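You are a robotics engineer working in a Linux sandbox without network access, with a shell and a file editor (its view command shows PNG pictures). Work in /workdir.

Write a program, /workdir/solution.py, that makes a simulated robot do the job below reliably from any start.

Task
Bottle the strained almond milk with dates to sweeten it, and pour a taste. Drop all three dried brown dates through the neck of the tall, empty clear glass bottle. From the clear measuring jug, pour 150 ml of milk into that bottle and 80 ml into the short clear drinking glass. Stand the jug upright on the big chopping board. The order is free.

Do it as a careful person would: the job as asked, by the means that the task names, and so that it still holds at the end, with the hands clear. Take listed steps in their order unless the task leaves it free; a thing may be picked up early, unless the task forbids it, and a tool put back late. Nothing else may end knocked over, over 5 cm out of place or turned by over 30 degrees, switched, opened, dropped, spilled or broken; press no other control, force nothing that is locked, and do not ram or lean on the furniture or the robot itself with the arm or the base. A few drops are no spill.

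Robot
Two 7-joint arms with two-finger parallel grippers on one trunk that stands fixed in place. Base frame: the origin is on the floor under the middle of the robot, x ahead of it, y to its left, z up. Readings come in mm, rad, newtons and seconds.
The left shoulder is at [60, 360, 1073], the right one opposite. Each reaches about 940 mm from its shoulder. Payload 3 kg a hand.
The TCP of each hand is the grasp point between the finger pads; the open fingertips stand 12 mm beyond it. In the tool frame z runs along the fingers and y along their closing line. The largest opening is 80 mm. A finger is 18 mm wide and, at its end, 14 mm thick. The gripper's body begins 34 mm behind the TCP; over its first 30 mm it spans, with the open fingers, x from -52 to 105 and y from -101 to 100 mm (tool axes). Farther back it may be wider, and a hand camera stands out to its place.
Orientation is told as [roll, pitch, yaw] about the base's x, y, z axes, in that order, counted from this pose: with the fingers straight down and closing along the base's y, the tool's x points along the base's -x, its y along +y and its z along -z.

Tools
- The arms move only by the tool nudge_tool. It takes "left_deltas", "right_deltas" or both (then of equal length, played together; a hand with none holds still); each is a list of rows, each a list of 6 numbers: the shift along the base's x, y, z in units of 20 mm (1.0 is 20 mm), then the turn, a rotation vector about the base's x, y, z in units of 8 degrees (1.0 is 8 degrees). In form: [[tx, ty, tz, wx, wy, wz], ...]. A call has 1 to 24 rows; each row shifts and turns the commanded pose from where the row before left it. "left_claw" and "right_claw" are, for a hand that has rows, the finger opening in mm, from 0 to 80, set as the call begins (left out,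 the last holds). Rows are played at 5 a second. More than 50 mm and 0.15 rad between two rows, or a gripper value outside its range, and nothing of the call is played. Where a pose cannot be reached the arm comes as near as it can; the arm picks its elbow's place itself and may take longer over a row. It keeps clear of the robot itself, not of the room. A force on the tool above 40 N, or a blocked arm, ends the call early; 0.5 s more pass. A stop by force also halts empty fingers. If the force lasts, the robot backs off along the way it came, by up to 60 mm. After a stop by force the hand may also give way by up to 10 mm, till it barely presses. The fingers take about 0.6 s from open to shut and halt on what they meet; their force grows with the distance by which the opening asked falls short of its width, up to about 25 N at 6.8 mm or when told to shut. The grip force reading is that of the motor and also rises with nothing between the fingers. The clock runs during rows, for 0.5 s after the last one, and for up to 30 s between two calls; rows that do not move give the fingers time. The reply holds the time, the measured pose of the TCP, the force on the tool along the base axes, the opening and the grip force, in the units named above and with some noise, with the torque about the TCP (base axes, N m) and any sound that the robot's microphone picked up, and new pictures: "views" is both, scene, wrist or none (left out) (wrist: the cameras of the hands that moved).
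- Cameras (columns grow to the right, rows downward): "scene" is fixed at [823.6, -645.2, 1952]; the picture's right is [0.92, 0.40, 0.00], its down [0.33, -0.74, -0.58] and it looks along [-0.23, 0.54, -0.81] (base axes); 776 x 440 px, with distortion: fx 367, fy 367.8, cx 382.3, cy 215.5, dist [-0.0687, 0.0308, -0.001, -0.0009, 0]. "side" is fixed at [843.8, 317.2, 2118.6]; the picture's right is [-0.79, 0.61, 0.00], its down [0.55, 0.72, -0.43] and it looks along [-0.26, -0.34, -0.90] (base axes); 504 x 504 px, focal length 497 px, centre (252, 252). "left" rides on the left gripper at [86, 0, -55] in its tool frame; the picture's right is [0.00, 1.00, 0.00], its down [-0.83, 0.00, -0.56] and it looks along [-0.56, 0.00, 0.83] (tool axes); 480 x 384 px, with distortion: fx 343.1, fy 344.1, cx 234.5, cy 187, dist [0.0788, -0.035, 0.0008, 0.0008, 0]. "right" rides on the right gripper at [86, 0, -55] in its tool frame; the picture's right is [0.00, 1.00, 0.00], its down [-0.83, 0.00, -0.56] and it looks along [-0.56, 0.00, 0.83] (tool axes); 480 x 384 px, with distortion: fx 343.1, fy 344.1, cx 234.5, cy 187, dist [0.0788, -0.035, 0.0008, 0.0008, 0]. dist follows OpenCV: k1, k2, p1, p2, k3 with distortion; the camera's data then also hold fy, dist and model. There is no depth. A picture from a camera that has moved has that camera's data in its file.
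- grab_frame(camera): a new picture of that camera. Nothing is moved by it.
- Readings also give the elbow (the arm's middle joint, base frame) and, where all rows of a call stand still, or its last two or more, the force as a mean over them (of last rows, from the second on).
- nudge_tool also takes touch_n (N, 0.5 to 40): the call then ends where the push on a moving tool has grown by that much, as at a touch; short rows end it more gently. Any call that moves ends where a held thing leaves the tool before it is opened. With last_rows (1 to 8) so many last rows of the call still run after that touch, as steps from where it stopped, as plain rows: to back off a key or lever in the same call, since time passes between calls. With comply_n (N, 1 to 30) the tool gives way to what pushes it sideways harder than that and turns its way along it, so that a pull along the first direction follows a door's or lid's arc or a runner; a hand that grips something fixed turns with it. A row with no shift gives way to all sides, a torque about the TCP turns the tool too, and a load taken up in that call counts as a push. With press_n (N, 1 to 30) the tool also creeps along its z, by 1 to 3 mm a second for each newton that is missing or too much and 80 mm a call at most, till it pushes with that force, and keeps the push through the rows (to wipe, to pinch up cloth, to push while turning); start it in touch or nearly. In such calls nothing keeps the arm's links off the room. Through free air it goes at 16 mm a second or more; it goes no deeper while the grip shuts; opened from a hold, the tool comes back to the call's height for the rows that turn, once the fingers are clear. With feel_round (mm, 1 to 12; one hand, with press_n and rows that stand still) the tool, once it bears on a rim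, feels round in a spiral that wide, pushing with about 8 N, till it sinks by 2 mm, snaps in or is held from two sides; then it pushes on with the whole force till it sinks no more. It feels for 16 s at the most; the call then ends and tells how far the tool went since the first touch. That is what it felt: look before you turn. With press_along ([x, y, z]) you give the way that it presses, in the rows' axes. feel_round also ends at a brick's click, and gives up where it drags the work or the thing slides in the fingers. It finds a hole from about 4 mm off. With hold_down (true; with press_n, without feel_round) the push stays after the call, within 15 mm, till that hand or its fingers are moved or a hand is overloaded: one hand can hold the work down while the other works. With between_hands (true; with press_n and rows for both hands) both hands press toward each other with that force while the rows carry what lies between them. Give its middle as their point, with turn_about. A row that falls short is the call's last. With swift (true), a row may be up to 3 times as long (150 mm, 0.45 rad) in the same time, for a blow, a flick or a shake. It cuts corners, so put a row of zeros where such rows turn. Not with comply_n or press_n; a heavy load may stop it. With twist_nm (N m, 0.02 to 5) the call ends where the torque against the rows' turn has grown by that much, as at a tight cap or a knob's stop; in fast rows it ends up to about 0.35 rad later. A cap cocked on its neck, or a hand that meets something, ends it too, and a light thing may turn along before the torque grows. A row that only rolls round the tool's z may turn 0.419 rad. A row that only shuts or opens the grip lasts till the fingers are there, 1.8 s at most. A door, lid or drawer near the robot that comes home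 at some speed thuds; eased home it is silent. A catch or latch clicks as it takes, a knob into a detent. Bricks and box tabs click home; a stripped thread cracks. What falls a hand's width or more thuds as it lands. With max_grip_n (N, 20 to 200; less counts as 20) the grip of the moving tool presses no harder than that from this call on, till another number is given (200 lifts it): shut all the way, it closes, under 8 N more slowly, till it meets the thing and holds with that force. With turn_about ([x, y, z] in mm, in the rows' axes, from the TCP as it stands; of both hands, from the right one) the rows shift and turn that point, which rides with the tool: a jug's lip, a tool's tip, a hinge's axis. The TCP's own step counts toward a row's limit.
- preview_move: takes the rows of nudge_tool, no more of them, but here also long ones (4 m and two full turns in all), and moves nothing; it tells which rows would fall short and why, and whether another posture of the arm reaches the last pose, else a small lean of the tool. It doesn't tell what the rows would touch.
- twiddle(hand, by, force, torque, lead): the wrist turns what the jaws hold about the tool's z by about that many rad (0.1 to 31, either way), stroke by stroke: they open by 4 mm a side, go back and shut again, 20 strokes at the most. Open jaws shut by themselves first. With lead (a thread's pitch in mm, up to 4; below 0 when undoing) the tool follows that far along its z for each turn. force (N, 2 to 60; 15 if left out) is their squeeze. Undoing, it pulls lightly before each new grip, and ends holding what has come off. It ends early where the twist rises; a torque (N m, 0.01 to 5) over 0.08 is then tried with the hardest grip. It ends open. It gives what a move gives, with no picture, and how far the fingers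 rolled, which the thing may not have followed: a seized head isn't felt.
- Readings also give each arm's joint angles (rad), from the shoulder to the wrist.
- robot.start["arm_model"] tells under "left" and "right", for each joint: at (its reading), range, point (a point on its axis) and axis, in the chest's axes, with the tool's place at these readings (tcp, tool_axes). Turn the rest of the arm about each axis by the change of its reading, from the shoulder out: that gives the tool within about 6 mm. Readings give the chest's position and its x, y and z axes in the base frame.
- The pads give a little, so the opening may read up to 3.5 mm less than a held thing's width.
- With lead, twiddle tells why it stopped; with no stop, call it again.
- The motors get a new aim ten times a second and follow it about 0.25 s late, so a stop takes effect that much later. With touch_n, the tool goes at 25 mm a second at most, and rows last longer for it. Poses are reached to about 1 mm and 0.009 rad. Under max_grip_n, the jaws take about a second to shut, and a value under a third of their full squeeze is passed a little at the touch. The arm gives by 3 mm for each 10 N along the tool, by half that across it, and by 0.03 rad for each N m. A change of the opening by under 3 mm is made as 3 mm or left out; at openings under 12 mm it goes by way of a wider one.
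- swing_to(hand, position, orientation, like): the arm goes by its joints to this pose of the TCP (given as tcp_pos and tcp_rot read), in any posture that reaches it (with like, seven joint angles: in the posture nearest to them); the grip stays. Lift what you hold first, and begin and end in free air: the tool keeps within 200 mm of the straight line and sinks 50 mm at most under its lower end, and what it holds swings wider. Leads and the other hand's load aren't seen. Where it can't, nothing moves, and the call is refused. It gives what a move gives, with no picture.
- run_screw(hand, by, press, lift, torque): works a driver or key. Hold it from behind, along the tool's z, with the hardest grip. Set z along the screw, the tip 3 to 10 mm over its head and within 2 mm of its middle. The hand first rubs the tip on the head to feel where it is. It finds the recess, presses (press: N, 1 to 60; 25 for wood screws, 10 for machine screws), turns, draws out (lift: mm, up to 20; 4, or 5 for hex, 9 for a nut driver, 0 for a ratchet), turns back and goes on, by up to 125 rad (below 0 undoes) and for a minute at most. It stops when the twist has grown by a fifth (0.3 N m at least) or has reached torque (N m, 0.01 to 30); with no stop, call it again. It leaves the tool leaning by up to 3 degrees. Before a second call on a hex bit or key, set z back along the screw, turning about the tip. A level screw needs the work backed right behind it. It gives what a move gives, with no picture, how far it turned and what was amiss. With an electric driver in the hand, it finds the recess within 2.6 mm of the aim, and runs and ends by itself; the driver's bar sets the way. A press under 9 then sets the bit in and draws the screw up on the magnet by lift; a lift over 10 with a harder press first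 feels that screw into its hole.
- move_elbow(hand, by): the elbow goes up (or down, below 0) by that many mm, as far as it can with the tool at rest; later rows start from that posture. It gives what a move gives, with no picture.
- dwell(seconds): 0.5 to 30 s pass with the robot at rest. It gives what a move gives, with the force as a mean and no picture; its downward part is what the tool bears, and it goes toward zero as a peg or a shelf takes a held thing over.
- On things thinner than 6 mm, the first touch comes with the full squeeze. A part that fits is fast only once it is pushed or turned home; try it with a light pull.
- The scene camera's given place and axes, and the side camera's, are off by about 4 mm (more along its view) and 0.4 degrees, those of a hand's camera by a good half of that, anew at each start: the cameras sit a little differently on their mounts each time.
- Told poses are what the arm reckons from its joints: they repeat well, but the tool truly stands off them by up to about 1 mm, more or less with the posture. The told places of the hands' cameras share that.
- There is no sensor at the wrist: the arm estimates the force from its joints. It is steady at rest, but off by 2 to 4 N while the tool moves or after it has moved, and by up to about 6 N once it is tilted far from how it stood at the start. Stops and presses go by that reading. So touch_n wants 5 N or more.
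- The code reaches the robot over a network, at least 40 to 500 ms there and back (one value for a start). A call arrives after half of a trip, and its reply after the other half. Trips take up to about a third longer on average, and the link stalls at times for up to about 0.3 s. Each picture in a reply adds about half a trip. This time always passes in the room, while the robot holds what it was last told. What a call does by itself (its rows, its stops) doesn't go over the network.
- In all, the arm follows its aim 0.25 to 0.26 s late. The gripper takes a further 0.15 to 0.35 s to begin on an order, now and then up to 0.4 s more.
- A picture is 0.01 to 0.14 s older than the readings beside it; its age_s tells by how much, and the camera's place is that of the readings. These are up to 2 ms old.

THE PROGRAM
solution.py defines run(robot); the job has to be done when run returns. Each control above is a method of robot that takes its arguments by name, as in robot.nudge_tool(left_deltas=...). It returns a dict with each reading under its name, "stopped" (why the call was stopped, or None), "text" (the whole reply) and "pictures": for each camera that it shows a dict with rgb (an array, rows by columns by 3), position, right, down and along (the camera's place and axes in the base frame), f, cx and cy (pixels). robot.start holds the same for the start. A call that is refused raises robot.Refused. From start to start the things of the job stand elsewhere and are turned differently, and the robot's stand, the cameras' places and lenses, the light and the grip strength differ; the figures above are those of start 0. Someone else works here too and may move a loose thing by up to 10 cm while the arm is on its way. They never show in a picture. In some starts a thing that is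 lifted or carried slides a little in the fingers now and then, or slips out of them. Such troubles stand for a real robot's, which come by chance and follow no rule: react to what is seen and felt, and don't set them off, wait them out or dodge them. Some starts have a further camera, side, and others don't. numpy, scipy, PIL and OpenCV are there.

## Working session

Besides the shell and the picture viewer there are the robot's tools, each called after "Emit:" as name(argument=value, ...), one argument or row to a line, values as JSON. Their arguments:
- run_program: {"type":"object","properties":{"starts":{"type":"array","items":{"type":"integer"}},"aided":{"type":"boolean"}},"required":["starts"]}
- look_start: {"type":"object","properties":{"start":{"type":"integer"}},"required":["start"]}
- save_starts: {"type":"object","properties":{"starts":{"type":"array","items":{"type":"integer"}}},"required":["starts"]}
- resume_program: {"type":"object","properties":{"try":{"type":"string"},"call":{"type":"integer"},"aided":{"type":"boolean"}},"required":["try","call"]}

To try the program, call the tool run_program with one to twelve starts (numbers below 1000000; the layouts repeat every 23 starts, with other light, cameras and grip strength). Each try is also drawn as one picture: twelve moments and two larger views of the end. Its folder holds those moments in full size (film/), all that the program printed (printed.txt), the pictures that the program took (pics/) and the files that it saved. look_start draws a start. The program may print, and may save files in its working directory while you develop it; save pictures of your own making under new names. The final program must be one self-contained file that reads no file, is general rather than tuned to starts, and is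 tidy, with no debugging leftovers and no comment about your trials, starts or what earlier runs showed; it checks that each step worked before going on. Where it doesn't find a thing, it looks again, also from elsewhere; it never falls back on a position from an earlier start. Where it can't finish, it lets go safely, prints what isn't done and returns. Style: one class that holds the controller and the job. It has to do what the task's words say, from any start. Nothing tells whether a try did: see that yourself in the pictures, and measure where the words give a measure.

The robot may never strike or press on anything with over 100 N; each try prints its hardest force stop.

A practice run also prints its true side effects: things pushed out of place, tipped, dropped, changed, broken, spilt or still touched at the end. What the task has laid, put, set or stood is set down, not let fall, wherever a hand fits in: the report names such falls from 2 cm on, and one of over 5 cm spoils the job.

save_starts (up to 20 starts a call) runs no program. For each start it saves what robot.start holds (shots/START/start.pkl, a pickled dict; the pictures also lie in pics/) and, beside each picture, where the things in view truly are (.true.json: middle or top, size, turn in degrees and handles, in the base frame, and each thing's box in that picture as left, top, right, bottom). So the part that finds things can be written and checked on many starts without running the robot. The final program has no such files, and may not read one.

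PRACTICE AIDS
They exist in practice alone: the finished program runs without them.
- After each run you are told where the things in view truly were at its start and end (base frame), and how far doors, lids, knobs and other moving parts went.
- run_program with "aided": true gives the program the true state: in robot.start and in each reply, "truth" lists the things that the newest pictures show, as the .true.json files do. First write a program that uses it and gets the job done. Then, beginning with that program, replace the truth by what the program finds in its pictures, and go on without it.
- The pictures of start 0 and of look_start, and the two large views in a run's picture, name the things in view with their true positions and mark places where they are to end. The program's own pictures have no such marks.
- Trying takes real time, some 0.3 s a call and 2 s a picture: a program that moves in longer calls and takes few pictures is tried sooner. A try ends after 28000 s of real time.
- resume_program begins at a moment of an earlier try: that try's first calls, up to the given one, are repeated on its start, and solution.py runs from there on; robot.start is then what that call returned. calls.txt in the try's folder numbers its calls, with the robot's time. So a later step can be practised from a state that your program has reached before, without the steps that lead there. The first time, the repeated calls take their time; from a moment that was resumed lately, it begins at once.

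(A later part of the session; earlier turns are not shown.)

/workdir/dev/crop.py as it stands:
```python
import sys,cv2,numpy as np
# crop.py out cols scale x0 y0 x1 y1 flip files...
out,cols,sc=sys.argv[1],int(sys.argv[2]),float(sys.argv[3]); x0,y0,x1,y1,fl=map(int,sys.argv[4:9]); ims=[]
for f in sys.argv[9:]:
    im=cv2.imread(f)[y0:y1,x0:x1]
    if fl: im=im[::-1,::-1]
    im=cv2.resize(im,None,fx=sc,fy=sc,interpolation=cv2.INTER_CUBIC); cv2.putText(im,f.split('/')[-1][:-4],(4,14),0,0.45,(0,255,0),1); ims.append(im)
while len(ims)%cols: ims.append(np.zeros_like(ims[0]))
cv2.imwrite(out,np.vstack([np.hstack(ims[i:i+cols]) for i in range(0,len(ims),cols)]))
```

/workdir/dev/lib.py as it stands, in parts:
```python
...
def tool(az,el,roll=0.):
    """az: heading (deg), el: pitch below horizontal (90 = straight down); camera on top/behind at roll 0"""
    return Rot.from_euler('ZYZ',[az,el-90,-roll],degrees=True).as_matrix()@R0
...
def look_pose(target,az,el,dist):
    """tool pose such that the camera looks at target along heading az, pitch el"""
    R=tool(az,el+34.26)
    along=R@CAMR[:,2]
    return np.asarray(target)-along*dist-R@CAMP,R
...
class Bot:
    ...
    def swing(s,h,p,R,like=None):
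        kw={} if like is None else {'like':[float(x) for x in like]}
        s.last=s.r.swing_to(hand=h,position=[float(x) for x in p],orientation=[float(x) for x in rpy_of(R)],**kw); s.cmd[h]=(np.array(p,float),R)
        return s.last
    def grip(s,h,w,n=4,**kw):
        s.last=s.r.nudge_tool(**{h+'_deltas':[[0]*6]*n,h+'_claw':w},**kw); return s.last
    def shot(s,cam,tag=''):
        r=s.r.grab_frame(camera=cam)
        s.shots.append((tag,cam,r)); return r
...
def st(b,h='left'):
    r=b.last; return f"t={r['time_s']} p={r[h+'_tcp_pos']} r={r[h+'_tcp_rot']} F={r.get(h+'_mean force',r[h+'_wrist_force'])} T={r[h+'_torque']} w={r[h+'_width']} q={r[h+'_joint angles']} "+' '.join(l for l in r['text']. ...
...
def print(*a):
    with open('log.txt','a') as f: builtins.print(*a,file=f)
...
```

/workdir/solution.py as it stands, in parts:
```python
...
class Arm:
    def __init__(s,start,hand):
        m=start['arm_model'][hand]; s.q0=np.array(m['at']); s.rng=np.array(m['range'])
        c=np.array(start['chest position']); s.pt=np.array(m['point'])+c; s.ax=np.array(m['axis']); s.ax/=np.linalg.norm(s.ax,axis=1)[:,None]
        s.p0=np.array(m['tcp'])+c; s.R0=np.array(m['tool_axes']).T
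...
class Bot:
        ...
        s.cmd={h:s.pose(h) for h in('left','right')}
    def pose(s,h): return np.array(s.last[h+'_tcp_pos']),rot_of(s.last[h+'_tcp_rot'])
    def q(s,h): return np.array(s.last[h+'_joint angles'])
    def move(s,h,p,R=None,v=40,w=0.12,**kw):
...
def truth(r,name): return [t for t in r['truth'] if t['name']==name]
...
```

```bash
cd /workdir; cat log.txt; rm log.txt; cat runs/010_start21/calls.txt | head -20; cat runs/010_start21/printed.txt | head
```

```text
['dried date', 'glass bottle', 'measuring jug', 'drinking glass', 'big chopping board']
 0 B[708,-117] 90 bo[589,28] g[544,203] j[793,223] -160 d [700,-199]90 [792,-198]91 [759,-71]90
 1 B[708,-117] 90 bo[589,28] g[514,200] j[746,205] 163 d [700,-199]90 [792,-198]91 [759,-71]90
 2 B[706,-204] 89 bo[592,-55] g[586,187] j[721,190] 90 d [696,-285]88 [787,-288]89 [759,-160]89
 3 B[708,-117] 90 bo[589,28] g[585,216] j[764,212] -172 d [700,-199]90 [792,-198]91 [759,-71]90
 4 B[708,-167] 90 bo[589,-22] g[616,141] j[761,148] -177 d [700,-249]90 [792,-248]91 [759,-121]90
 5 B[550,-103] -85 bo[679,-239] g[382,275] j[701,254] -21 d [552,-21]-86 [461,-28]-85 [502,-152]-85
 6 B[758,-117] 90 bo[639,28] g[644,222] j[873,208] 179 d [750,-199]90 [842,-198]91 [809,-71]90
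 7 B[730,-153] 105 bo[578,-42] g[545,230] j[771,240] 90 d [743,-234]104 [831,-211]105 [768,-96]105
 8 B[651,-182] 93 bo[525,-43] g[510,159] j[840,189] -158 d [648,-264]93 [739,-259]94 [700,-134]93
 9 B[708,-67] 90 bo[589,78] g[543,274] j[860,249] 176 d [701,-148]90 [792,-148]91 [759,-21]90
10 B[661,-158] 97 bo[526,-28] g[473,155] j[744,213] 154 d [663,-240]97 [754,-229]98 [706,-107]97
11 B[708,-117] 90 bo[589,28] g[525,223] j[770,216] 149 d [700,-199]90 [792,-198]91 [759,-71]90
12 B[708,-117] 90 bo[589,28] g[602,170] j[912,225] 79 d [700,-199]90 [792,-198]91 [759,-71]90
13 B[658,-167] 90 bo[539,-22] g[464,139] j[739,173] -177 d [650,-249]90 [742,-248]91 [709,-121]90
14 B[730,-116] 93 bo[606,24] g[667,182] j[819,215] -6 d [726,-198]92 [817,-194]93 [779,-68]93
15 B[758,-67] 90 bo[639,78] g[670,233] j[872,264] -23 d [750,-149]90 [842,-148]91 [809,-21]90
16 B[708,-117] 90 bo[589,28] g[483,182] j[877,224] -158 d [700,-199]90 [792,-198]91 [759,-71]90
17 B[708,-167] 90 bo[589,-22] g[530,146] j[870,165] -99 d [700,-249]90 [792,-248]91 [759,-121]90
18 B[688,-173] 85 bo[583,-18] g[590,174] j[778,243] 178 d [673,-254]85 [764,-262]85 [743,-132]85
19 B[640,-168] 95 bo[510,-32] g[525,153] j[671,190] 90 d [639,-250]94 [729,-243]95 [687,-119]95
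20 B[758,-67] 90 bo[639,78] g[626,260] j[771,290] 90 d [750,-149]90 [842,-148]91 [809,-21]90
21 B[708,-117] 90 bo[589,28] g[509,162] j[747,218] -175 d [700,-199]90 [792,-198]91 [759,-71]90
22 B[708,-117] 90 bo[589,28] g[610,230] j[939,235] -96 d [701,-198]90 [792,-198]91 [759,-71]90
1 1.4 s nudge_tool
2 4.6 s swing_to
3 6.7 s swing_to
4 8.1 s nudge_tool
5 9.7 s nudge_tool
6 11.9 s nudge_tool
7 14.2 s nudge_tool
8 16.1 s nudge_tool
9 21.8 s nudge_tool
10 21.9 s grab_frame
11 25.6 s nudge_tool
12 25.7 s grab_frame
13 26.9 s nudge_tool
14 27.1 s grab_frame
15 30.7 s dwell
16 30.9 s grab_frame
17 31.9 s nudge_tool
18 32.0 s grab_frame
19 35.7 s dwell
20 35.8 s grab_frame
```

```bash
cd /workdir/dev; python3 crop.py v.png 4 1.0 0 0 480 384 1 ../runs/010_start21/pics/0{13,22,30,37,44,51,56,59}_right.png
```

```text
(no output)
```

View /workdir/dev/v.png

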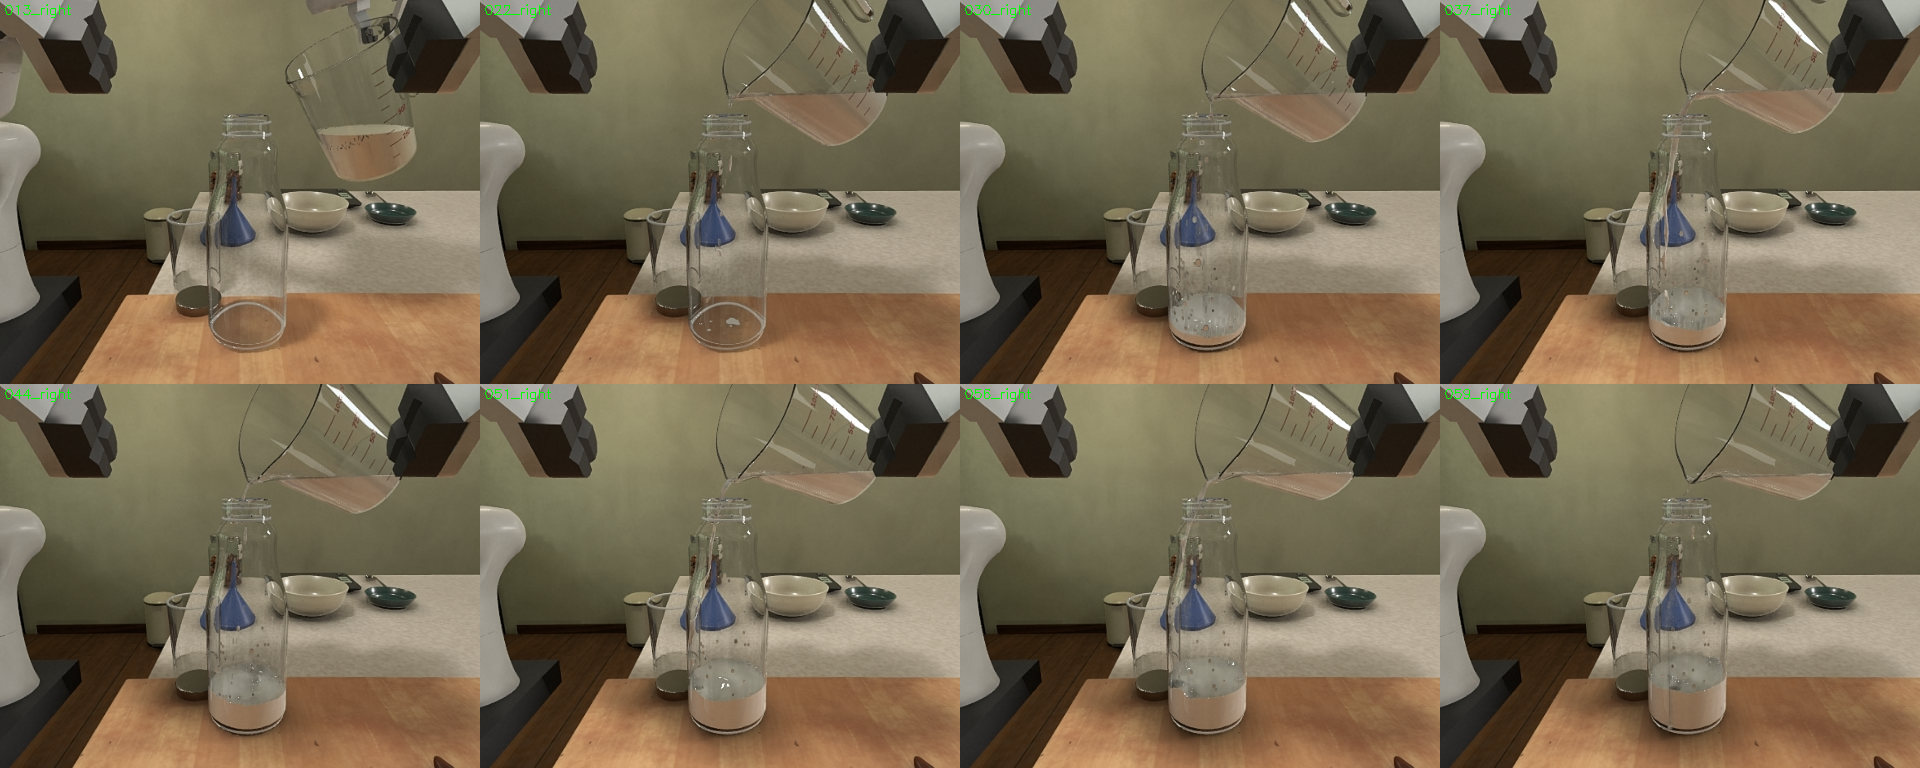

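```bash
cd /workdir; cp dev/lib.py solution.py; cat >> solution.py <<'E'
def run(robot):
    b=Bot(robot)
    r=robot.preview_move(left_deltas=[[10,0,0,0,0,0],[10,0,0,0,0,0],[10,0,0,0,0,0],[-10,0,0,0,0,0]]); print({k:v for k,v in r.items() if k!='truth'})
    r=robot.preview_move(left_deltas=[[1,0,0,0,0,0],[1,0,0,0,0,0]]); print({k:v for k,v in r.items() if k!='truth'})
    r=robot.preview_move(left_deltas=[[0,0,0,0,0,6]]*5); print({k:v for k,v in r.items() if k!='truth'})
    print(robot.start['arm_model'])
    T=np.array([480,120,1300.])
    b.swing('left',T,tool(0,90)); print(st(b))
    p,R=look_pose(T+[0,0,70],90,0,380); b.swing('right',p,R); print(st(b,'right')); b.shot('right')
    b.swing('left',T,tool(90,90)); b.shot('right')
    b.swing('left',T,tool(-90,90)); b.shot('right')
    b.grip('left',0,6); b.shot('right'); b.shot('left')
    b.grip('left',20,6); b.shot('left')
E
```

```text
(no output)
```

Emit:
run_program(
  starts=[0],
  aided=true,
)

```text
start 0: the program ran to its end; ended at 24 s after 15 calls; force stops 0; side effects: none; picture: runs/011_start0/film.png
truly, at the start (base frame, mm): dried date middle [700.0, -199.0, 928.0], turned 90.0 degrees; glass bottle middle [589.0, 28.0, 1038.0], turned 90.0 degrees; dried date middle [792.0, -198.0, 927.0], turned 91.0 degrees; dried date middle [759.0, -71.0, 928.0], turned 90.0 degrees; measuring jug middle [793.0, 223.0, 972.0], turned -160.0 degrees; drinking glass middle [544.0, 203.0, 955.0], turned -172.0 degrees; big chopping board middle [708.0, -117.0, 910.0], turned 90.0 degrees
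truly, at the end (base frame, mm): dried date middle [700.0, -199.0, 928.0], turned 90.0 degrees; glass bottle middle [589.0, 28.0, 1038.0], turned 90.0 degrees; dried date middle [792.0, -198.0, 927.0], turned 91.0 degrees; dried date middle [759.0, -71.0, 928.0], turned 90.0 degrees; measuring jug middle [793.0, 223.0, 972.0], turned -160.0 degrees; drinking glass middle [544.0, 203.0, 955.0], turned -172.0 degrees; big chopping board middle [708.0, -117.0, 910.0], turned 90.0 degrees; bottle lid middle [526.0, 73.0, 926.0], turned 90.0 degrees; funnel middle [555.0, 368.0, 962.0], turned 90.0 degrees
```

```bash
cd /workdir; cut -c1-1800 runs/011_start0/log.txt; ls runs/011_start0/pics/*.png; cd dev; python3 crop.py v.png 3 1.3 0 0 480 384 1 $(ls ../runs/011_start0/pics/*.png | grep -v 000_)
```

```text
{'stopped': None, 'text': 'left hand would fall short: row 1, 2, 3, 4 (row 1: the arm is stretched; short by 8.0 mm and 0.0 rad; no clear posture reaches the last pose from here)', 'left hand would fall short': 'row 1, 2, 3, 4 (row 1: the arm is stretched; short by 8.0 mm and 0.0 rad; no clear posture reaches the last pose from here)', 'pictures': {}}
{'stopped': None, 'text': 'every row is in reach', 'every row is in reach': '', 'pictures': {}}
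{'stopped': None, 'text': 'left hand would fall short: row 3, 4, 5 (row 3: joint 7 at its end (1 is at the shoulder); short by 0.0 mm and 0.07 rad; another posture of the arm reaches the last pose)', 'left hand would fall short': 'row 3, 4, 5 (row 3: joint 7 at its end (1 is at the shoulder); short by 0.0 mm and 0.07 rad; another posture of the arm reaches the last pose)', 'pictures': {}}
{'left': {'at': [0.48712, -0.33074, 0.2063, 1.42628, 0.07383, 2.0368, 0.71489], 'range': [[-2.86234, 2.86234], [-1.72788, 1.72788], [-2.86234, 2.86234], [0.10472, 3.03687], [-2.86234, 2.86234], [-0.57596, 3.12414], [-3.64774, 2.07694]], 'point': [[60.0, 360.0, 0.0], [60.0, 360.0, 0.0], [-30.7, 408.0, 298.9], [28.9, 357.4, 325.1], [255.5, 152.0, 571.6], [255.5, 152.0, 571.6], [322.0, 94.2, 464.8]], 'axis': [[0.0, 0.0, -1.0], [0.4681, 0.8837, 0.0], [0.287, -0.152, -0.9458], [0.6293, 0.7743, 0.0665], [-0.6734, 0.586, -0.4507], [0.6563, 0.7545, 0.0006], [-0.0016, 0.0006, 1.0]], 'slides': [False, False, False, False, False, False, False], 'tcp': [322.2, 94.1, 364.8], 'tool_axes': [[-1.0, 0.001, -0.0016], [0.001, 1.0, -0.0006], [0.0016, -0.0006, -1.0]]}, 'right': {'at': [0.67317, -0.30264, 0.0548, 1.29015, 0.01745, 2.15356, 0.73583], 'range': [[-2.86234, 2.86234], [-1.72788, 1.72788], [-2.86234, 2.86234], [0.10472, 3.03687], [-2.86234, 2.86234], [-0.57596, 3.12414], [-3.64774, 2.07694]], 'point': [[60.0, -360.0, 0.0], [60.0, -360.0, 0.0], [-13.6, -418.7, 301.6], [45.0, -366.1, 326.2], [247.9, -180.1, 606.4], [247.9, -180.1, 606.4], [313.3, -121.2, 499.4]], 'axis': [[0.0, 0.0, 1.0], [-0.6235, 0.7818, 0.0], [-0.233, -0.1858, 0.9546], [-0.6634, 0.7481, -0.0163], [0.6187, 0.5607, 0.5502], [-0.6707, 0.7417, -0.0017], [0.001, -0.0013, -1.0]], 'slides': [False, False, False, False, False, False, False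], 'tcp': [313.4, -121.4, 399.4], 'tool_axes': [[-1.0, 0.0007, -0.001], [0.0007, 1.0, -0.0013], [0.001, -0.0013, -1.0]]}}
t=2.8 p=[480.0, 120.3, 1300.6] r=[-0.005, 0.003, 0.003] F=[0.2, 0.5, -0.5] T=[0.09, -0.14, 0.21] w=79.9 q=[0.405, -0.201, 0.096, 1.702, 0.024, 1.641, 0.504] 
t=6.8 p=[480.1, -166.5, 1409.9] r=[0.004, -0.974, 1.568] F=[-1.3, 1.0, 1.1] T=[0.11, -0.19, -0.04] w=79.9 q=[0.168, -0.382, -0.084, 1.852, 0.937, 1.555, -1.438] 
runs/011_start0/pics/000_left.png
runs/011_start0/pics/000_right.png
runs/011_start0/pics/000_scene.png
runs/011_start0/pics/000_side.png
runs/011_start0/pics/007_right.png
runs/011_start0/pics/009_right.png
runs/011_start0/pics/012_right.png
runs/011_start0/pics/014_right.png
runs/011_start0/pics/015_left.png
runs/011_start0/pics/018_left.png
```

View /workdir/dev/v.png

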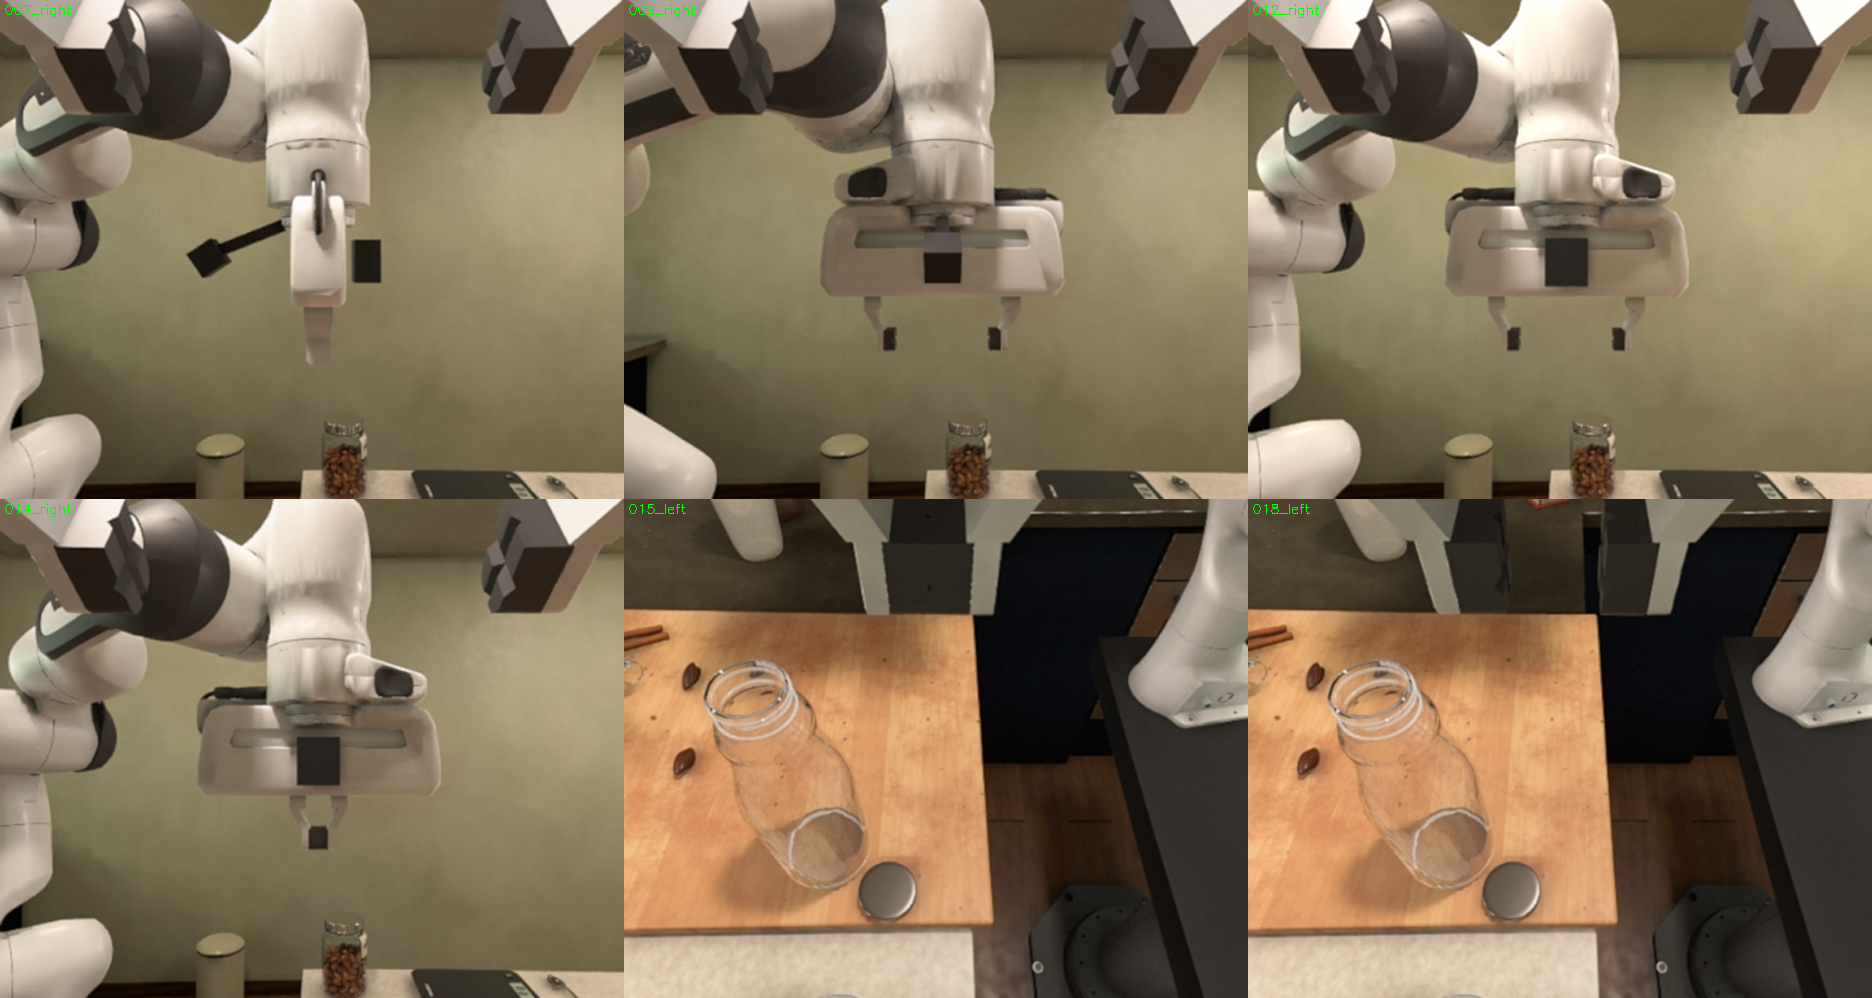

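```bash
cd /workdir
mkdir -p dev/src; cat > dev/src/a_head.py <<'E'
"""Bottles almond milk with dates, pours a taste and stands the jug on the chopping board.

Lengths are in mm, angles in degrees (joints in rad), volumes in ml. Poses are 4 x 4 matrices in
the base frame, and most helpers take whole stacks of them.
"""
from types import SimpleNamespace

import cv2
import numpy as np
from scipy import ndimage, optimize
from scipy.spatial.transform import Rotation

HANDS = ("left", "right")
OTHER = {"left": "right", "right": "left"}

# Heights of the workplace. Small utensils stay under LOW, everything but the bottle under HIGH.
TABLE, BOARD, LOW, HIGH = 900.0, 920.0, 968.0, 1075.0

# The jug's frame stands on the middle of its base, with x toward the spout.
SPOUT = np.array([70.0, 0.0, 142.0])
HANDLE = np.array([-69.5, 0.0, 131.0])

# Height that each standing thing rests on, and upright cylinders (radius, height) that enclose it.
FLOOR = {"bottle": BOARD, "glass": TABLE, "jug": TABLE, "funnel": TABLE}
HULL = {
    "bottle": [(45, 190), (35, 210), (25, 236)],
    "glass": [(36, 109)],
    "jug": [(68, 145)],
    "funnel": [(68, 72), (42, 100), (24, 128)],
}

# Balls (x, y, z, radius) in the tool's frame that enclose the hand, its camera and the wrist.
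HAND_BALLS = np.array(
    [(0, y, z, 24) for y in (-80, -40, 0, 40, 80) for z in (-57, -92)]
    + [(-38, 0, -70, 22), (89, 0, -60, 21), (52, 0, -88, 18), (0, 0, -140, 62), (0, 0, -210, 62)], float)
FINGER_BALLS = np.array([(0, y, -8, 18) for y in (-42, 0, 42)], float)
E
cat > dev/src/b_geom.py <<'E'


# ---------------------------------------------------------------------------------- geometry

def pose(xyz=(0, 0, 0), yaw=0.0, pitch=0.0, roll=0.0):
    """A shift, then turns about z, the new y and the new x."""
    xyz = np.asarray(xyz, float)
    shape = np.broadcast_shapes(xyz.shape[:-1], np.shape(yaw), np.shape(pitch), np.shape(roll))
    angles = np.stack([np.broadcast_to(a, shape) for a in (yaw, pitch, roll)], -1).reshape(-1, 3)
    result = np.zeros(shape + (4, 4))
    result[..., :3, :3] = Rotation.from_euler("ZYX", angles, degrees=True).as_matrix().reshape(shape + (3, 3))
    result[..., :3, 3] = xyz
    result[..., 3, 3] = 1
    return result


DOWN = np.diag([-1.0, 1, -1, 1])
CAMERA = pose((86, 0, -55), pitch=-34.26)


def tool(xyz, heading, dip, roll=0.0):
    """Fingers pointing along a heading, dip degrees under the level, with the camera below or behind."""
    return pose(xyz, heading, 0, roll) @ pose(pitch=np.asarray(dip) - 90.0) @ DOWN


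def viewpoint(target, heading, dip, distance):
    """The tool pose at which the hand's camera faces a target."""
    back = np.multiply.outer(distance, [0, 0, -1.0])
    return tool(target, heading, dip) @ pose(back) @ np.linalg.inv(CAMERA)


def place(frame, points):
    """Points (n, 3) of a frame, or of a stack of frames, in the outer frame."""
    return points @ np.swapaxes(frame[..., :3, :3], -1, -2) + frame[..., None, :3, 3]


def shifted(frame, shift):
    """The same orientation, moved along the base axes."""
    return pose(shift) @ frame


def along(heading, length=1.0, z=0.0):
    """A vector with the given level length and height."""
    angle = np.radians(heading)
    return np.stack(np.broadcast_arrays(length * np.cos(angle), length * np.sin(angle), z), -1).astype(float)


def bearing(vector):
    return np.degrees(np.arctan2(vector[..., 1], vector[..., 0]))


def wrap(angle):
    return (angle + 180.0) % 360.0 - 180.0


def grid(*axes):
    """Every combination of the values, as one flat array for each argument."""
    return [a.ravel() for a in np.meshgrid(*[np.asarray(a, float) for a in axes], indexing="ij")]


def difference(start, end):
    """The shift and the rotation vector (rad) that lead from one pose to another."""
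    turn = end[..., :3, :3] @ np.swapaxes(start[..., :3, :3], -1, -2)
    vector = Rotation.from_matrix(turn.reshape(-1, 3, 3)).as_rotvec().reshape(turn.shape[:-1])
    return end[..., :3, 3] - start[..., :3, 3], vector


def between(keys, count):
    """Straight steps through key values (..., key, value), count of them from each key to the next."""
    share = (np.arange(1, count + 1) / count)[:, None]
    steps = keys[..., :-1, None, :] + share * np.diff(keys, axis=-2)[..., None, :]
    return np.concatenate([keys[..., :1, :], steps.reshape(keys.shape[:-2] + (-1, keys.shape[-1]))], -2)


def arm_of(start, hand):
    """The joints of one arm as screw axes in the base frame."""
    model, chest = start["arm_model"][hand], np.array(start["chest position"])
    axes = np.array(model["axis"]) / np.linalg.norm(model["axis"], axis=1, keepdims=True)
    tcp = pose(chest + model["tcp"])
    tcp[:3, :3] = Rotation.from_matrix(np.transpose(model["tool_axes"])).as_matrix()
    low, high = np.transpose(model["range"])
    return SimpleNamespace(at=np.array(model["at"]), low=low, high=high, points=chest + model["point"], axes=axes,
                           cross=np.cross(np.eye(3), axes[:, None]), tcp=tcp, shoulder=chest + model["point"][1])


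def forward(arm, joints):
    """The tool's pose, and a point on and the direction of each joint's axis."""
    shape = joints.shape[:-1]
    turn, shift = np.broadcast_to(np.eye(3), shape + (3, 3)), np.zeros(shape + (3,))
    points, axes = [], []
    for i, cross in enumerate(arm.cross):
        points.append(turn @ arm.points[i] + shift)
        axes.append(turn @ arm.axes[i])
        angle = (joints[..., i] - arm.at[i])[..., None, None]
        turn = turn @ (np.eye(3) + np.sin(angle) * cross + (1 - np.cos(angle)) * (cross @ cross))
        shift = points[-1] - turn @ arm.points[i]
    frame = pose(shift)
    frame[..., :3, :3] = turn
    return frame @ arm.tcp, np.stack(points, -2), np.stack(axes, -2)


def inverse(arm, target, joints, rounds):
    """Damped least squares from the given joints; also tells which targets were reached."""
    for _ in range(rounds):
        frame, points, axes = forward(arm, joints)
        shift, turn = difference(frame, target)
        error = np.concatenate([shift / 300, turn], -1)
        jacobian = np.concatenate([np.cross(axes, frame[:, None, :3, 3] - points) / 300, axes], -1)
        normal = np.swapaxes(jacobian, 1, 2) @ jacobian + 0.002 * np.eye(6)
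        step = (jacobian @ np.linalg.solve(normal, error[..., None]))[..., 0]
        step /= np.maximum(1, np.abs(step).max(1, keepdims=True) / 0.6)
        joints = np.clip(joints + step, arm.low + 0.06, arm.high - 0.06)
    return joints, np.linalg.norm(error, axis=1) < 0.008


def arm_balls(arm, joints, carried):
    """Centres and radii of balls that enclose the arm (the first seven) and the hand's balls."""
    frame, points, _ = forward(arm, joints)
    shoulder, upper, elbow, wrist = (points[..., i, :] for i in (1, 2, 3, 4))
    links = [0.4 * shoulder + 0.6 * upper, upper] + [elbow + s * (wrist - elbow) for s in (0, 0.25, 0.5, 0.75, 1)]
    centres = np.concatenate([np.stack(links, -2), place(frame, carried[:, :3])], -2)
    return centres, np.r_[65, 70, 75, 65, 65, 80, 80, carried[:, 3]]
E
cat > dev/src/e_motion.py <<'E'


class Job:
    """Drives both arms and does the job."""

    def __init__(self, robot):
        self.robot = robot
        self.state = robot.start
        self.random = np.random.default_rng(0)
        self.arms = {hand: arm_of(robot.start, hand) for hand in HANDS}
        self.aim = {hand: self.tcp(hand) for hand in HANDS}
        self.home = {hand: self.joints(hand) for hand in HANDS}
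        self.things = {}
        self.holder = None
        self.grip = None
        self.setup()

    # ------------------------------------------------------------------------------ readings

    def tcp(self, hand):
        roll, pitch, yaw = np.degrees(self.state[hand + "_tcp_rot"])
        return pose(self.state[hand + "_tcp_pos"], yaw, pitch, roll) @ DOWN

    def joints(self, hand):
        return np.array(self.state[hand + "_joint angles"])

    def width(self, hand):
        return self.state[hand + "_width"]

    # ------------------------------------------------------------------------------ planning

    def carried(self, hand, fingers=True):
        """Balls in the tool's frame around the hand and what it holds."""
        balls = [HAND_BALLS] + [FINGER_BALLS] * fingers
        if hand == self.holder:
            points = place(np.linalg.inv(self.grip), JUG_SKIN)
            balls.append(np.c_[points, np.zeros(len(points))])
        return np.vstack(balls)

    def gap_to_arm(self, hand, centres, radii, joints):
        """Room between the balls and the other arm, as it would stand at the given joints."""
        others, sizes = arm_balls(self.arms[OTHER[hand]], joints, self.carried(OTHER[hand]))
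        square = (centres ** 2).sum(-1)[..., None] - 2 * centres @ others.T + (others ** 2).sum(-1)
        return (np.sqrt(np.maximum(square, 0)) - sizes - radii[:, None]).min((-1, -2))

    def room(self, hand, joints, floor=HIGH, ignore=(), fingers=True, other=True):
        """The least distance of the arm at these joints from anything that it might hit."""
        centres, radii = arm_balls(self.arms[hand], joints, self.carried(hand, fingers))
        bottom = centres[..., 2] - radii
        gaps = [bottom[..., 2:7].min(-1) - HIGH + 20, bottom[..., 7:].min(-1) - floor,
                (centres[..., 7:, 0] - radii[7:]).min(-1) - self.arms[hand].shoulder[0] - 90]
        for name, thing in self.things.items():
            if name not in ignore and not (name == "jug" and self.holder):
                apart = np.linalg.norm(centres[..., :2] - thing[:2], axis=-1)
                for radius, height in HULL[name]:
                    gap = np.hypot(np.maximum(apart - radius, 0), np.maximum(centres[..., 2] - thing[2] - height, 0))
                    gaps.append((gap - radii).min(-1))
        if other:
            gaps.append(self.gap_to_arm(hand, centres, radii, self.joints(OTHER[hand])) - 15)
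        return np.min(gaps, 0)

    def postures(self, hand, targets, tries):
        """Joints with a raised elbow that reach the targets, and the target that each belongs to."""
        arm = self.arms[hand]
        index = np.repeat(np.arange(len(targets)), tries)
        seeds = [0, 0.2, 0, 1.7, 0, 1.4, 0] + self.random.normal(size=(len(index), 7)) * [.4, .3, .4, .3, .7, .4, 0]
        seeds[:, 0] += arm.axes[0, 2] * np.radians(bearing(targets[index, :3, 3] - arm.shoulder))
        seeds[:, 6] = self.random.uniform(arm.low[6] + 0.5, arm.high[6] - 0.5, len(index))
        seeds[::tries] = self.joints(hand)
        joints, reached = inverse(arm, targets[index], seeds, 22)
        return index[reached], joints[reached]

    def plan(self, hand, paths, costs=0.0, tries=0, least=4.0, **scene):
        """Ranks paths (path, step, 4, 4) of the tool: a list of (cost, index, joints at each step).

        With tries, the arm may begin in any posture; without, it begins as it stands.
        """
        arm = self.arms[hand]
        if tries:
            index, joints = self.postures(hand, paths[:, 0], tries)
        else:
            index, joints = np.arange(len(paths)), np.tile(self.joints(hand), (len(paths), 1))
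        track = np.zeros((len(index), 0, 7))
        for step in range(paths.shape[1]):
            if len(index):
                joints, good = inverse(arm, paths[index, step], joints, 6)
                good &= joints[:, 3] > 0.62
                track = np.concatenate([track, joints[:, None]], 1)[good]
                index, joints = index[good], joints[good]
        if not len(index):
            return []
        room = np.concatenate([self.room(hand, part, **scene) for part in np.array_split(track, len(track) // 50 + 1)])
        limit = np.minimum(track - arm.low, arm.high - track).min((1, 2))
        cost = (np.broadcast_to(costs, len(paths))[index]
                + 4 * np.maximum(0.45 - limit, 0)
                + 3 * np.maximum(1.0 - track[..., 3].min(1), 0)
                + 2 * np.maximum(0.5 - track[..., 5].min(1), 0)
                + 0.3 * np.abs(track[..., 2]).max(1)
                + 0.3 * np.abs(np.diff(track, axis=1)).max(2).sum(1)
                + 0.15 * np.abs(track[:, 0] - self.joints(hand)).max(1)
                + np.maximum(1 - room / 35, 0).mean(1) * 3 + np.maximum(1 - room.min(1) / 20, 0) * 2)
        return [(cost[i], index[i], track[i]) for i in np.argsort(cost) if room[i].min() >= least]

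    def route(self, hand, goal):
        """Joint postures that lead to the goal through free air, or None."""
        arm, start = self.arms[hand], self.joints(hand)
        needed = min(20.0, self.room(hand, np.array([start, goal])).min() - 2)
        if self.room(hand, between(np.array([start, goal]), 30)).min() >= needed:
            return np.array([start, goal])
        for spread in (0.4, 0.8):
            middles = np.repeat([(start + goal) / 2, self.home[hand]], 60, 0)
            vias = np.clip(middles + self.random.normal(size=middles.shape) * spread, arm.low + 0.3, arm.high - 0.3)
            keys = np.stack(np.broadcast_arrays(start, vias, goal), 1)
            for key in keys[np.argsort(np.linalg.norm(np.diff(keys, axis=1), axis=2).sum(1))]:
                if key[1, 3] > 0.7 and self.room(hand, between(key, 24)).min() >= needed:
                    return key
        return None

    # ------------------------------------------------------------------------------ moving

    def arrived(self, hand, target):
        """Whether the last call ran to its end and left the hand at the target."""
        shift, turn = difference(self.tcp(hand), target)
        done = not self.state["stopped"] and np.linalg.norm(shift) < 5 and np.linalg.norm(turn) < 0.04
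        self.aim[hand] = target if done else self.tcp(hand)
        return done

    def follow(self, hand, poses, speed=150.0, spin=35.0, **options):
        """Leads the tool through the poses at no more than speed mm and spin degrees a second."""
        poses = np.concatenate([[self.aim[hand]], np.reshape(poses, (-1, 4, 4))])
        rows = []
        for shift, turn in zip(*difference(poses[:-1], poses[1:])):
            seconds = max(np.linalg.norm(shift) / speed, np.degrees(np.linalg.norm(turn)) / spin)
            count = int(np.ceil(5 * seconds - 1e-3))
            rows += [(np.r_[shift / 20, np.degrees(turn) / 8] / max(count, 1)).tolist()] * count
        for first in range(0, len(rows), 24):
            part = np.array(rows[first:first + 24])
            target = shifted(self.aim[hand], 20 * part[:, :3].sum(0))
            for turn in Rotation.from_rotvec(8 * part[:, 3:], degrees=True).as_matrix():
                target[:3, :3] = turn @ target[:3, :3]
            self.state = self.robot.nudge_tool(**{hand + "_deltas": part.tolist()}, **options)
            if not self.arrived(hand, target):
                return False
        return True

    def fingers(self, hand, opening):
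        self.state = self.robot.nudge_tool(**{hand + "_deltas": [[0] * 6] * 6, hand + "_claw": opening})
        return self.width(hand)

    def swing(self, hand, goal, target=None):
        """Takes the arm by its joints to a posture, and there to the target pose if one is given."""
        keys = self.route(hand, goal)
        if keys is None:
            return False
        stops = [q for a, b in zip(keys, keys[1:])
                 for q in between(np.array([a, b]), int(np.abs(b - a).max() / 1.6) + 1)[1:]]
        for joints in stops:
            frame = target if joints is stops[-1] and target is not None else forward(self.arms[hand], joints)[0]
            angles = Rotation.from_matrix((frame @ DOWN)[:3, :3]).as_euler("xyz")
            try:
                self.state = self.robot.swing_to(hand=hand, position=frame[:3, 3].tolist(),
                                                 orientation=angles.tolist(), like=joints.tolist())
            except self.robot.Refused:
                return False
            if not self.arrived(hand, frame):
                return False
        return True

    def enter(self, hand, paths, ranking):
        """Swings to the beginning of the best path that the arm can get to; returns its index."""
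        for _, index, track in ranking[:6]:
            if self.swing(hand, track[0], paths[index, 0]):
                return index
        return None
E
cat > dev/build.py <<'E'
import sys,glob
src=sorted(glob.glob('/workdir/dev/src/*.py'))
out=''.join(open(f).read() for f in src)
for f in sys.argv[1:]: out+='\n\n'+open('/workdir/dev/hooks/'+f+'.py').read()
open('/workdir/solution.py','w').write(out)
E
mkdir -p dev/hooks; cat > dev/hooks/log.py <<'E'
import builtins, pickle, time as _time
np.set_printoptions(precision=2, suppress=True, linewidth=200)
def log(*a):
    with open('log.txt','a') as f: builtins.print(*a,file=f)
class Spy:
    """robot wrapper: logs stops, keeps the truth"""
    def __init__(s,r):
        s.r=r; s.start=r.start; s.Refused=r.Refused; s.n=0; s.truth={}; s.shots=[]; s.t=0; s.note(r.start); s.tag=''
    def note(s,rep):
        by={}
        for t in rep.get('truth',[]): by.setdefault(t['name'],[]).append(t)
        s.truth.update(by); s.t=rep.get('time_s',s.t)
    def __getattr__(s,name):
        f=getattr(s.r,name)
        def call(**kw):
            try: rep=f(**kw)
            except s.Refused as e:
                log('   REFUSED',name,str(e)[:200]); raise
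            s.n+=1; s.note(rep)
            if rep.get('stopped'): log(f'   [{s.n} t={s.t}] STOP',name,rep['stopped'])
            extra=[l for l in rep['text'].split('\n') if 'sound' in l or 'short' in l]
            if extra and name!='preview_move': log(f'   [{s.n} t={s.t}]',extra)
            return rep
        return call
def true_jug(spy):
    t=spy.truth['measuring jug'][0]; c=np.array(t['centre'])-along(t['yaw'],17); return np.r_[c[:2],c[2]-72],wrap(t['yaw']+180),t['tilt']
def true_things(spy):
    b=spy.truth['glass bottle'][0]['centre']; g=spy.truth['drinking glass'][0]['centre']
    return {'bottle':np.array([b[0],b[1],920.]),'glass':np.array([g[0],g[1],900.]),'jug':true_jug(spy)[0]}
E
cat > dev/hooks/exp_date.py <<'E'
JUG_SKIN=np.vstack([along(np.arange(0,360,30),r,z) for r,z in ((48,0),(52,50),(56,100),(60,144))]+[SPOUT[None]])
Job.setup=lambda s:None
def run(robot):
    spy=Spy(robot); j=Job(spy); j.things=true_things(spy); hand='right'
    def dates(): return [(np.array(t['centre']),t['yaw'],t['tilt']) for t in spy.truth['dried date']]
    D=dates(); log(D)
    for n,(c,yaw,_) in enumerate(D):
        t0=_time.time()
        flip,dip,roll=grid([0,180],[70,80,90,100,110],[-10,-5,0,5,10])
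        G=tool([c[0],c[1],0],yaw+flip,dip,roll)
        tips=place(G,np.array([(x,y,12.) for x in(-9,9) for y in(-30,30)]))
        G[:,2,3]=921.5-tips[...,2].min(1)
        back=along(bearing(j.arms[hand].shoulder-c),60,180)
        paths=np.stack([shifted(G,back),shifted(G,back/2),shifted(G,[0,0,40]),G],1)
        rank=j.plan(hand,paths,abs(dip-90)/20+abs(roll)/6,tries=6,floor=940,fingers=False)
        log('plan',_time.time()-t0,len(rank),[(round(r[0],2),flip[r[1]],dip[r[1]],roll[r[1]]) for r in rank[:3]],rank[0][2][[0,-1]])
        j.fingers(hand,80)
        i=j.enter(hand,paths,rank); log('entered',i,j.joints(hand)); spy.grab_frame(camera=hand)
        j.follow(hand,paths[i,1]); spy.grab_frame(camera=hand); j.follow(hand,paths[i,2]); spy.grab_frame(camera=hand)
        j.fingers(hand,34); log('touch',j.follow(hand,paths[i,3],touch_n=10),j.tcp(hand)[:3,3],j.joints(hand)); spy.grab_frame(camera=hand)
        log('width',j.fingers(hand,0),j.state[hand+'_finger_force'])
        inhand=np.linalg.inv(paths[i,3])@pose(c,yaw+flip[i])
        log('lift',j.follow(hand,paths[i,2::-1]),j.width(hand)); spy.grab_frame(camera=hand)
        M=j.things['bottle']+[0,0,236]
        az,d2=grid(np.arange(0,360,20),[15,20,25,30,40,50,130,140,150,160,170,180])
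        T=tool([0,0,0],az,d2); date=T@inhand; axis=date[:,:3,0]; off=np.degrees(np.arccos(abs(axis[:,2])))
        tip=date[:,:3,3]-axis*np.sign(axis[:,2:])*10
        T[:,:3,3]=M+[0,0,3]-tip
        paths=np.stack([shifted(T,[0,0,50]),T],1); ok=off<26
        paths=paths[ok]; rank=j.plan(hand,paths,(off/15+(d2>90)*(0 if n==1 else 1))[ok],tries=6,fingers=False,least=2)
        log('drop plan',len(rank),[(round(r[0],2),az[ok][r[1]],d2[ok][r[1]]) for r in rank[:3]],rank[0][2][-1])
        i=j.enter(hand,paths,rank); log('entered',i,j.width(hand)); spy.grab_frame(camera=hand)
        log('down',j.follow(hand,paths[i,1],touch_n=8),j.tcp(hand)[:3,3]); spy.grab_frame(camera=hand); spy.grab_frame(camera='scene'); log(dates())
        j.fingers(hand,36); spy.grab_frame(camera=hand); j.follow(hand,paths[i,0]); spy.grab_frame(camera='scene'); log(spy.t,dates())
    j.fingers(hand,80)
    for dip,dist in((20,330),(45,300),(80,360)):
        az,=grid(np.arange(0,360,20)); paths=viewpoint(j.things['bottle']+[0,0,100 if dip<30 else 30],az,dip,dist)[:,None]
        rank=j.plan(hand,paths,tries=6,least=15); log('look',len(rank),j.enter(hand,paths,rank)); spy.grab_frame(camera=hand)
E
python3 dev/build.py log exp_date
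```

```text
(no output)
```

Emit:
run_program(
  starts=[15],
  aided=true,
)

```text
start 15: the program crashed; ended at 31 s after 24 calls; force stops 0; side effects: date broken; picture: runs/012_start15/film.png
truly, at the start (base frame, mm): dried date middle [750.0, -149.0, 928.0], turned 90.0 degrees; glass bottle middle [639.0, 78.0, 1038.0], turned 90.0 degrees; dried date middle [842.0, -148.0, 927.0], turned 91.0 degrees; dried date middle [809.0, -21.0, 928.0], turned 90.0 degrees; measuring jug middle [872.0, 264.0, 972.0], turned -23.0 degrees; drinking glass middle [670.0, 233.0, 955.0], turned 77.0 degrees; big chopping board middle [758.0, -67.0, 910.0], turned 90.0 degrees
truly, at the end (base frame, mm): dried date middle [615.0, 69.0, 933.0], turned -93.0 degrees; glass bottle middle [639.0, 78.0, 1038.0], turned 90.0 degrees; dried date middle [842.0, -148.0, 927.0], turned 91.0 degrees; dried date middle [809.0, -21.0, 928.0], turned 90.0 degrees; measuring jug middle [872.0, 264.0, 972.0], turned -23.0 degrees; drinking glass middle [670.0, 233.0, 955.0], turned 77.0 degrees; big chopping board middle [758.0, -67.0, 910.0], turned 90.0 degrees; bottle lid middle [576.0, 123.0, 926.0], turned 90.0 degrees; hanging ring middle [893.0, -130.0, 952.0], turned to -0.0 degrees (shut -80.0, open 80.0); funnel middle [605.0, 418.0, 962.0], turned 90.0 degrees; steel measuring cup middle [933.0, -64.0, 943.0], turned -121.0 degrees
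truly, parts that move: hanging ring turns from -80 (shut) to 80 (open) degrees: -0 at the start, -0 to -0 on the way, -0 at the end; top peninsula chest drawer slides from 0 (shut) to 475 (open) mm: 0 at the start, 0 to 0 on the way, 0 at the end; second peninsula chest drawer slides from 0 (shut) to 475 (open) mm: 0 at the start, 0 to 0 on the way, 0 at the end
solution.py:391: RuntimeWarning: invalid value encountered in arccos
  T=tool([0,0,0],az,d2); date=T@inhand; axis=date[:,:3,0]; off=np.degrees(np.arccos(abs(axis[:,2])))
solution.py:397: UserWarning: Gimbal lock detected. Setting third angle to zero since it is not possible to uniquely determine all angles.
  i=j.enter(hand,paths,rank); log('entered',i,j.width(hand)); spy.grab_frame(camera=hand)
Traceback (most recent call last):
  File "solution.py", line 381, in run
    log('plan',_time.time()-t0,len(rank),[(round(r[0],2),flip[r[1]],dip[r[1]],roll[r[1]]) for r in rank[:3]],rank[0][2][[0,-1]])
                                                                                                             ~~~~^^^
IndexError: list index out of range
```

```bash
cd /workdir; cat runs/012_start15/log.txt; cat runs/012_start15/calls.txt | tr '\n' ';'; cd dev; python3 crop.py v.png 4 1 0 0 480 384 1 $(ls ../runs/012_start15/pics/*right.png | grep -v 000_)
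```

```text
[(array([ 750., -149.,  928.]), 90.0, 10), (array([ 842., -148.,  927.]), 91.0, 15), (array([809., -21., 928.]), 90.0, 11)]
plan 0.07178497314453125 115 [(np.float64(2.25), np.float64(0.0), np.float64(90.0), np.float64(5.0)), (np.float64(2.28), np.float64(0.0), np.float64(90.0), np.float64(5.0)), (np.float64(2.29), np.float64(0.0), np.float64(100.0), np.float64(5.0))] [[ 0.24  0.4   0.06  1.39  0.    1.44 -1.27]
 [ 0.25  0.73  0.05  1.32 -0.01  1.18 -1.27]]
entered 13 [ 0.22  0.4   0.09  1.39 -0.01  1.44 -1.27]
touch True [ 749.8 -149.   936. ] [ 0.23  0.73  0.09  1.32 -0.04  1.18 -1.26]
width 6.8 43.1
lift True 6.8
drop plan 213 [(np.float64(2.31), np.float64(140.0), np.float64(180.0)), (np.float64(2.32), np.float64(140.0), np.float64(180.0)), (np.float64(2.36), np.float64(160.0), np.float64(180.0))] [ 0.95  0.6   0.02  1.4  -1.54  1.65 -1.14]
entered 42 6.8
down True [ 632.2   82.6 1168.8]
[(array([ 639.,   77., 1168.]), -47.0, 98), (array([ 842., -148.,  927.]), 91.0, 15), (array([809., -21., 928.]), 90.0, 11)]
30.9 [(array([615.,  69., 933.]), -93.0, 109), (array([ 842., -148.,  927.]), 91.0, 15), (array([809., -21., 928.]), 90.0, 11)]
1 2.1 s nudge_tool;2 4.0 s swing_to;3 6.6 s swing_to;4 6.7 s grab_frame;5 8.3 s nudge_tool;6 8.5 s grab_frame;7 9.7 s nudge_tool;8 9.8 s grab_frame;9 12.4 s nudge_tool;10 14.7 s nudge_tool;11 14.9 s grab_frame;12 17.3 s nudge_tool;13 19.5 s nudge_tool;14 19.7 s grab_frame;15 21.8 s swing_to;16 23.8 s swing_to;17 23.9 s grab_frame;18 26.7 s nudge_tool;19 26.9 s grab_frame;20 27.1 s grab_frame;21 29.5 s nudge_tool;22 29.7 s grab_frame;23 30.9 s nudge_tool;24 31.0 s grab_frame;
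```

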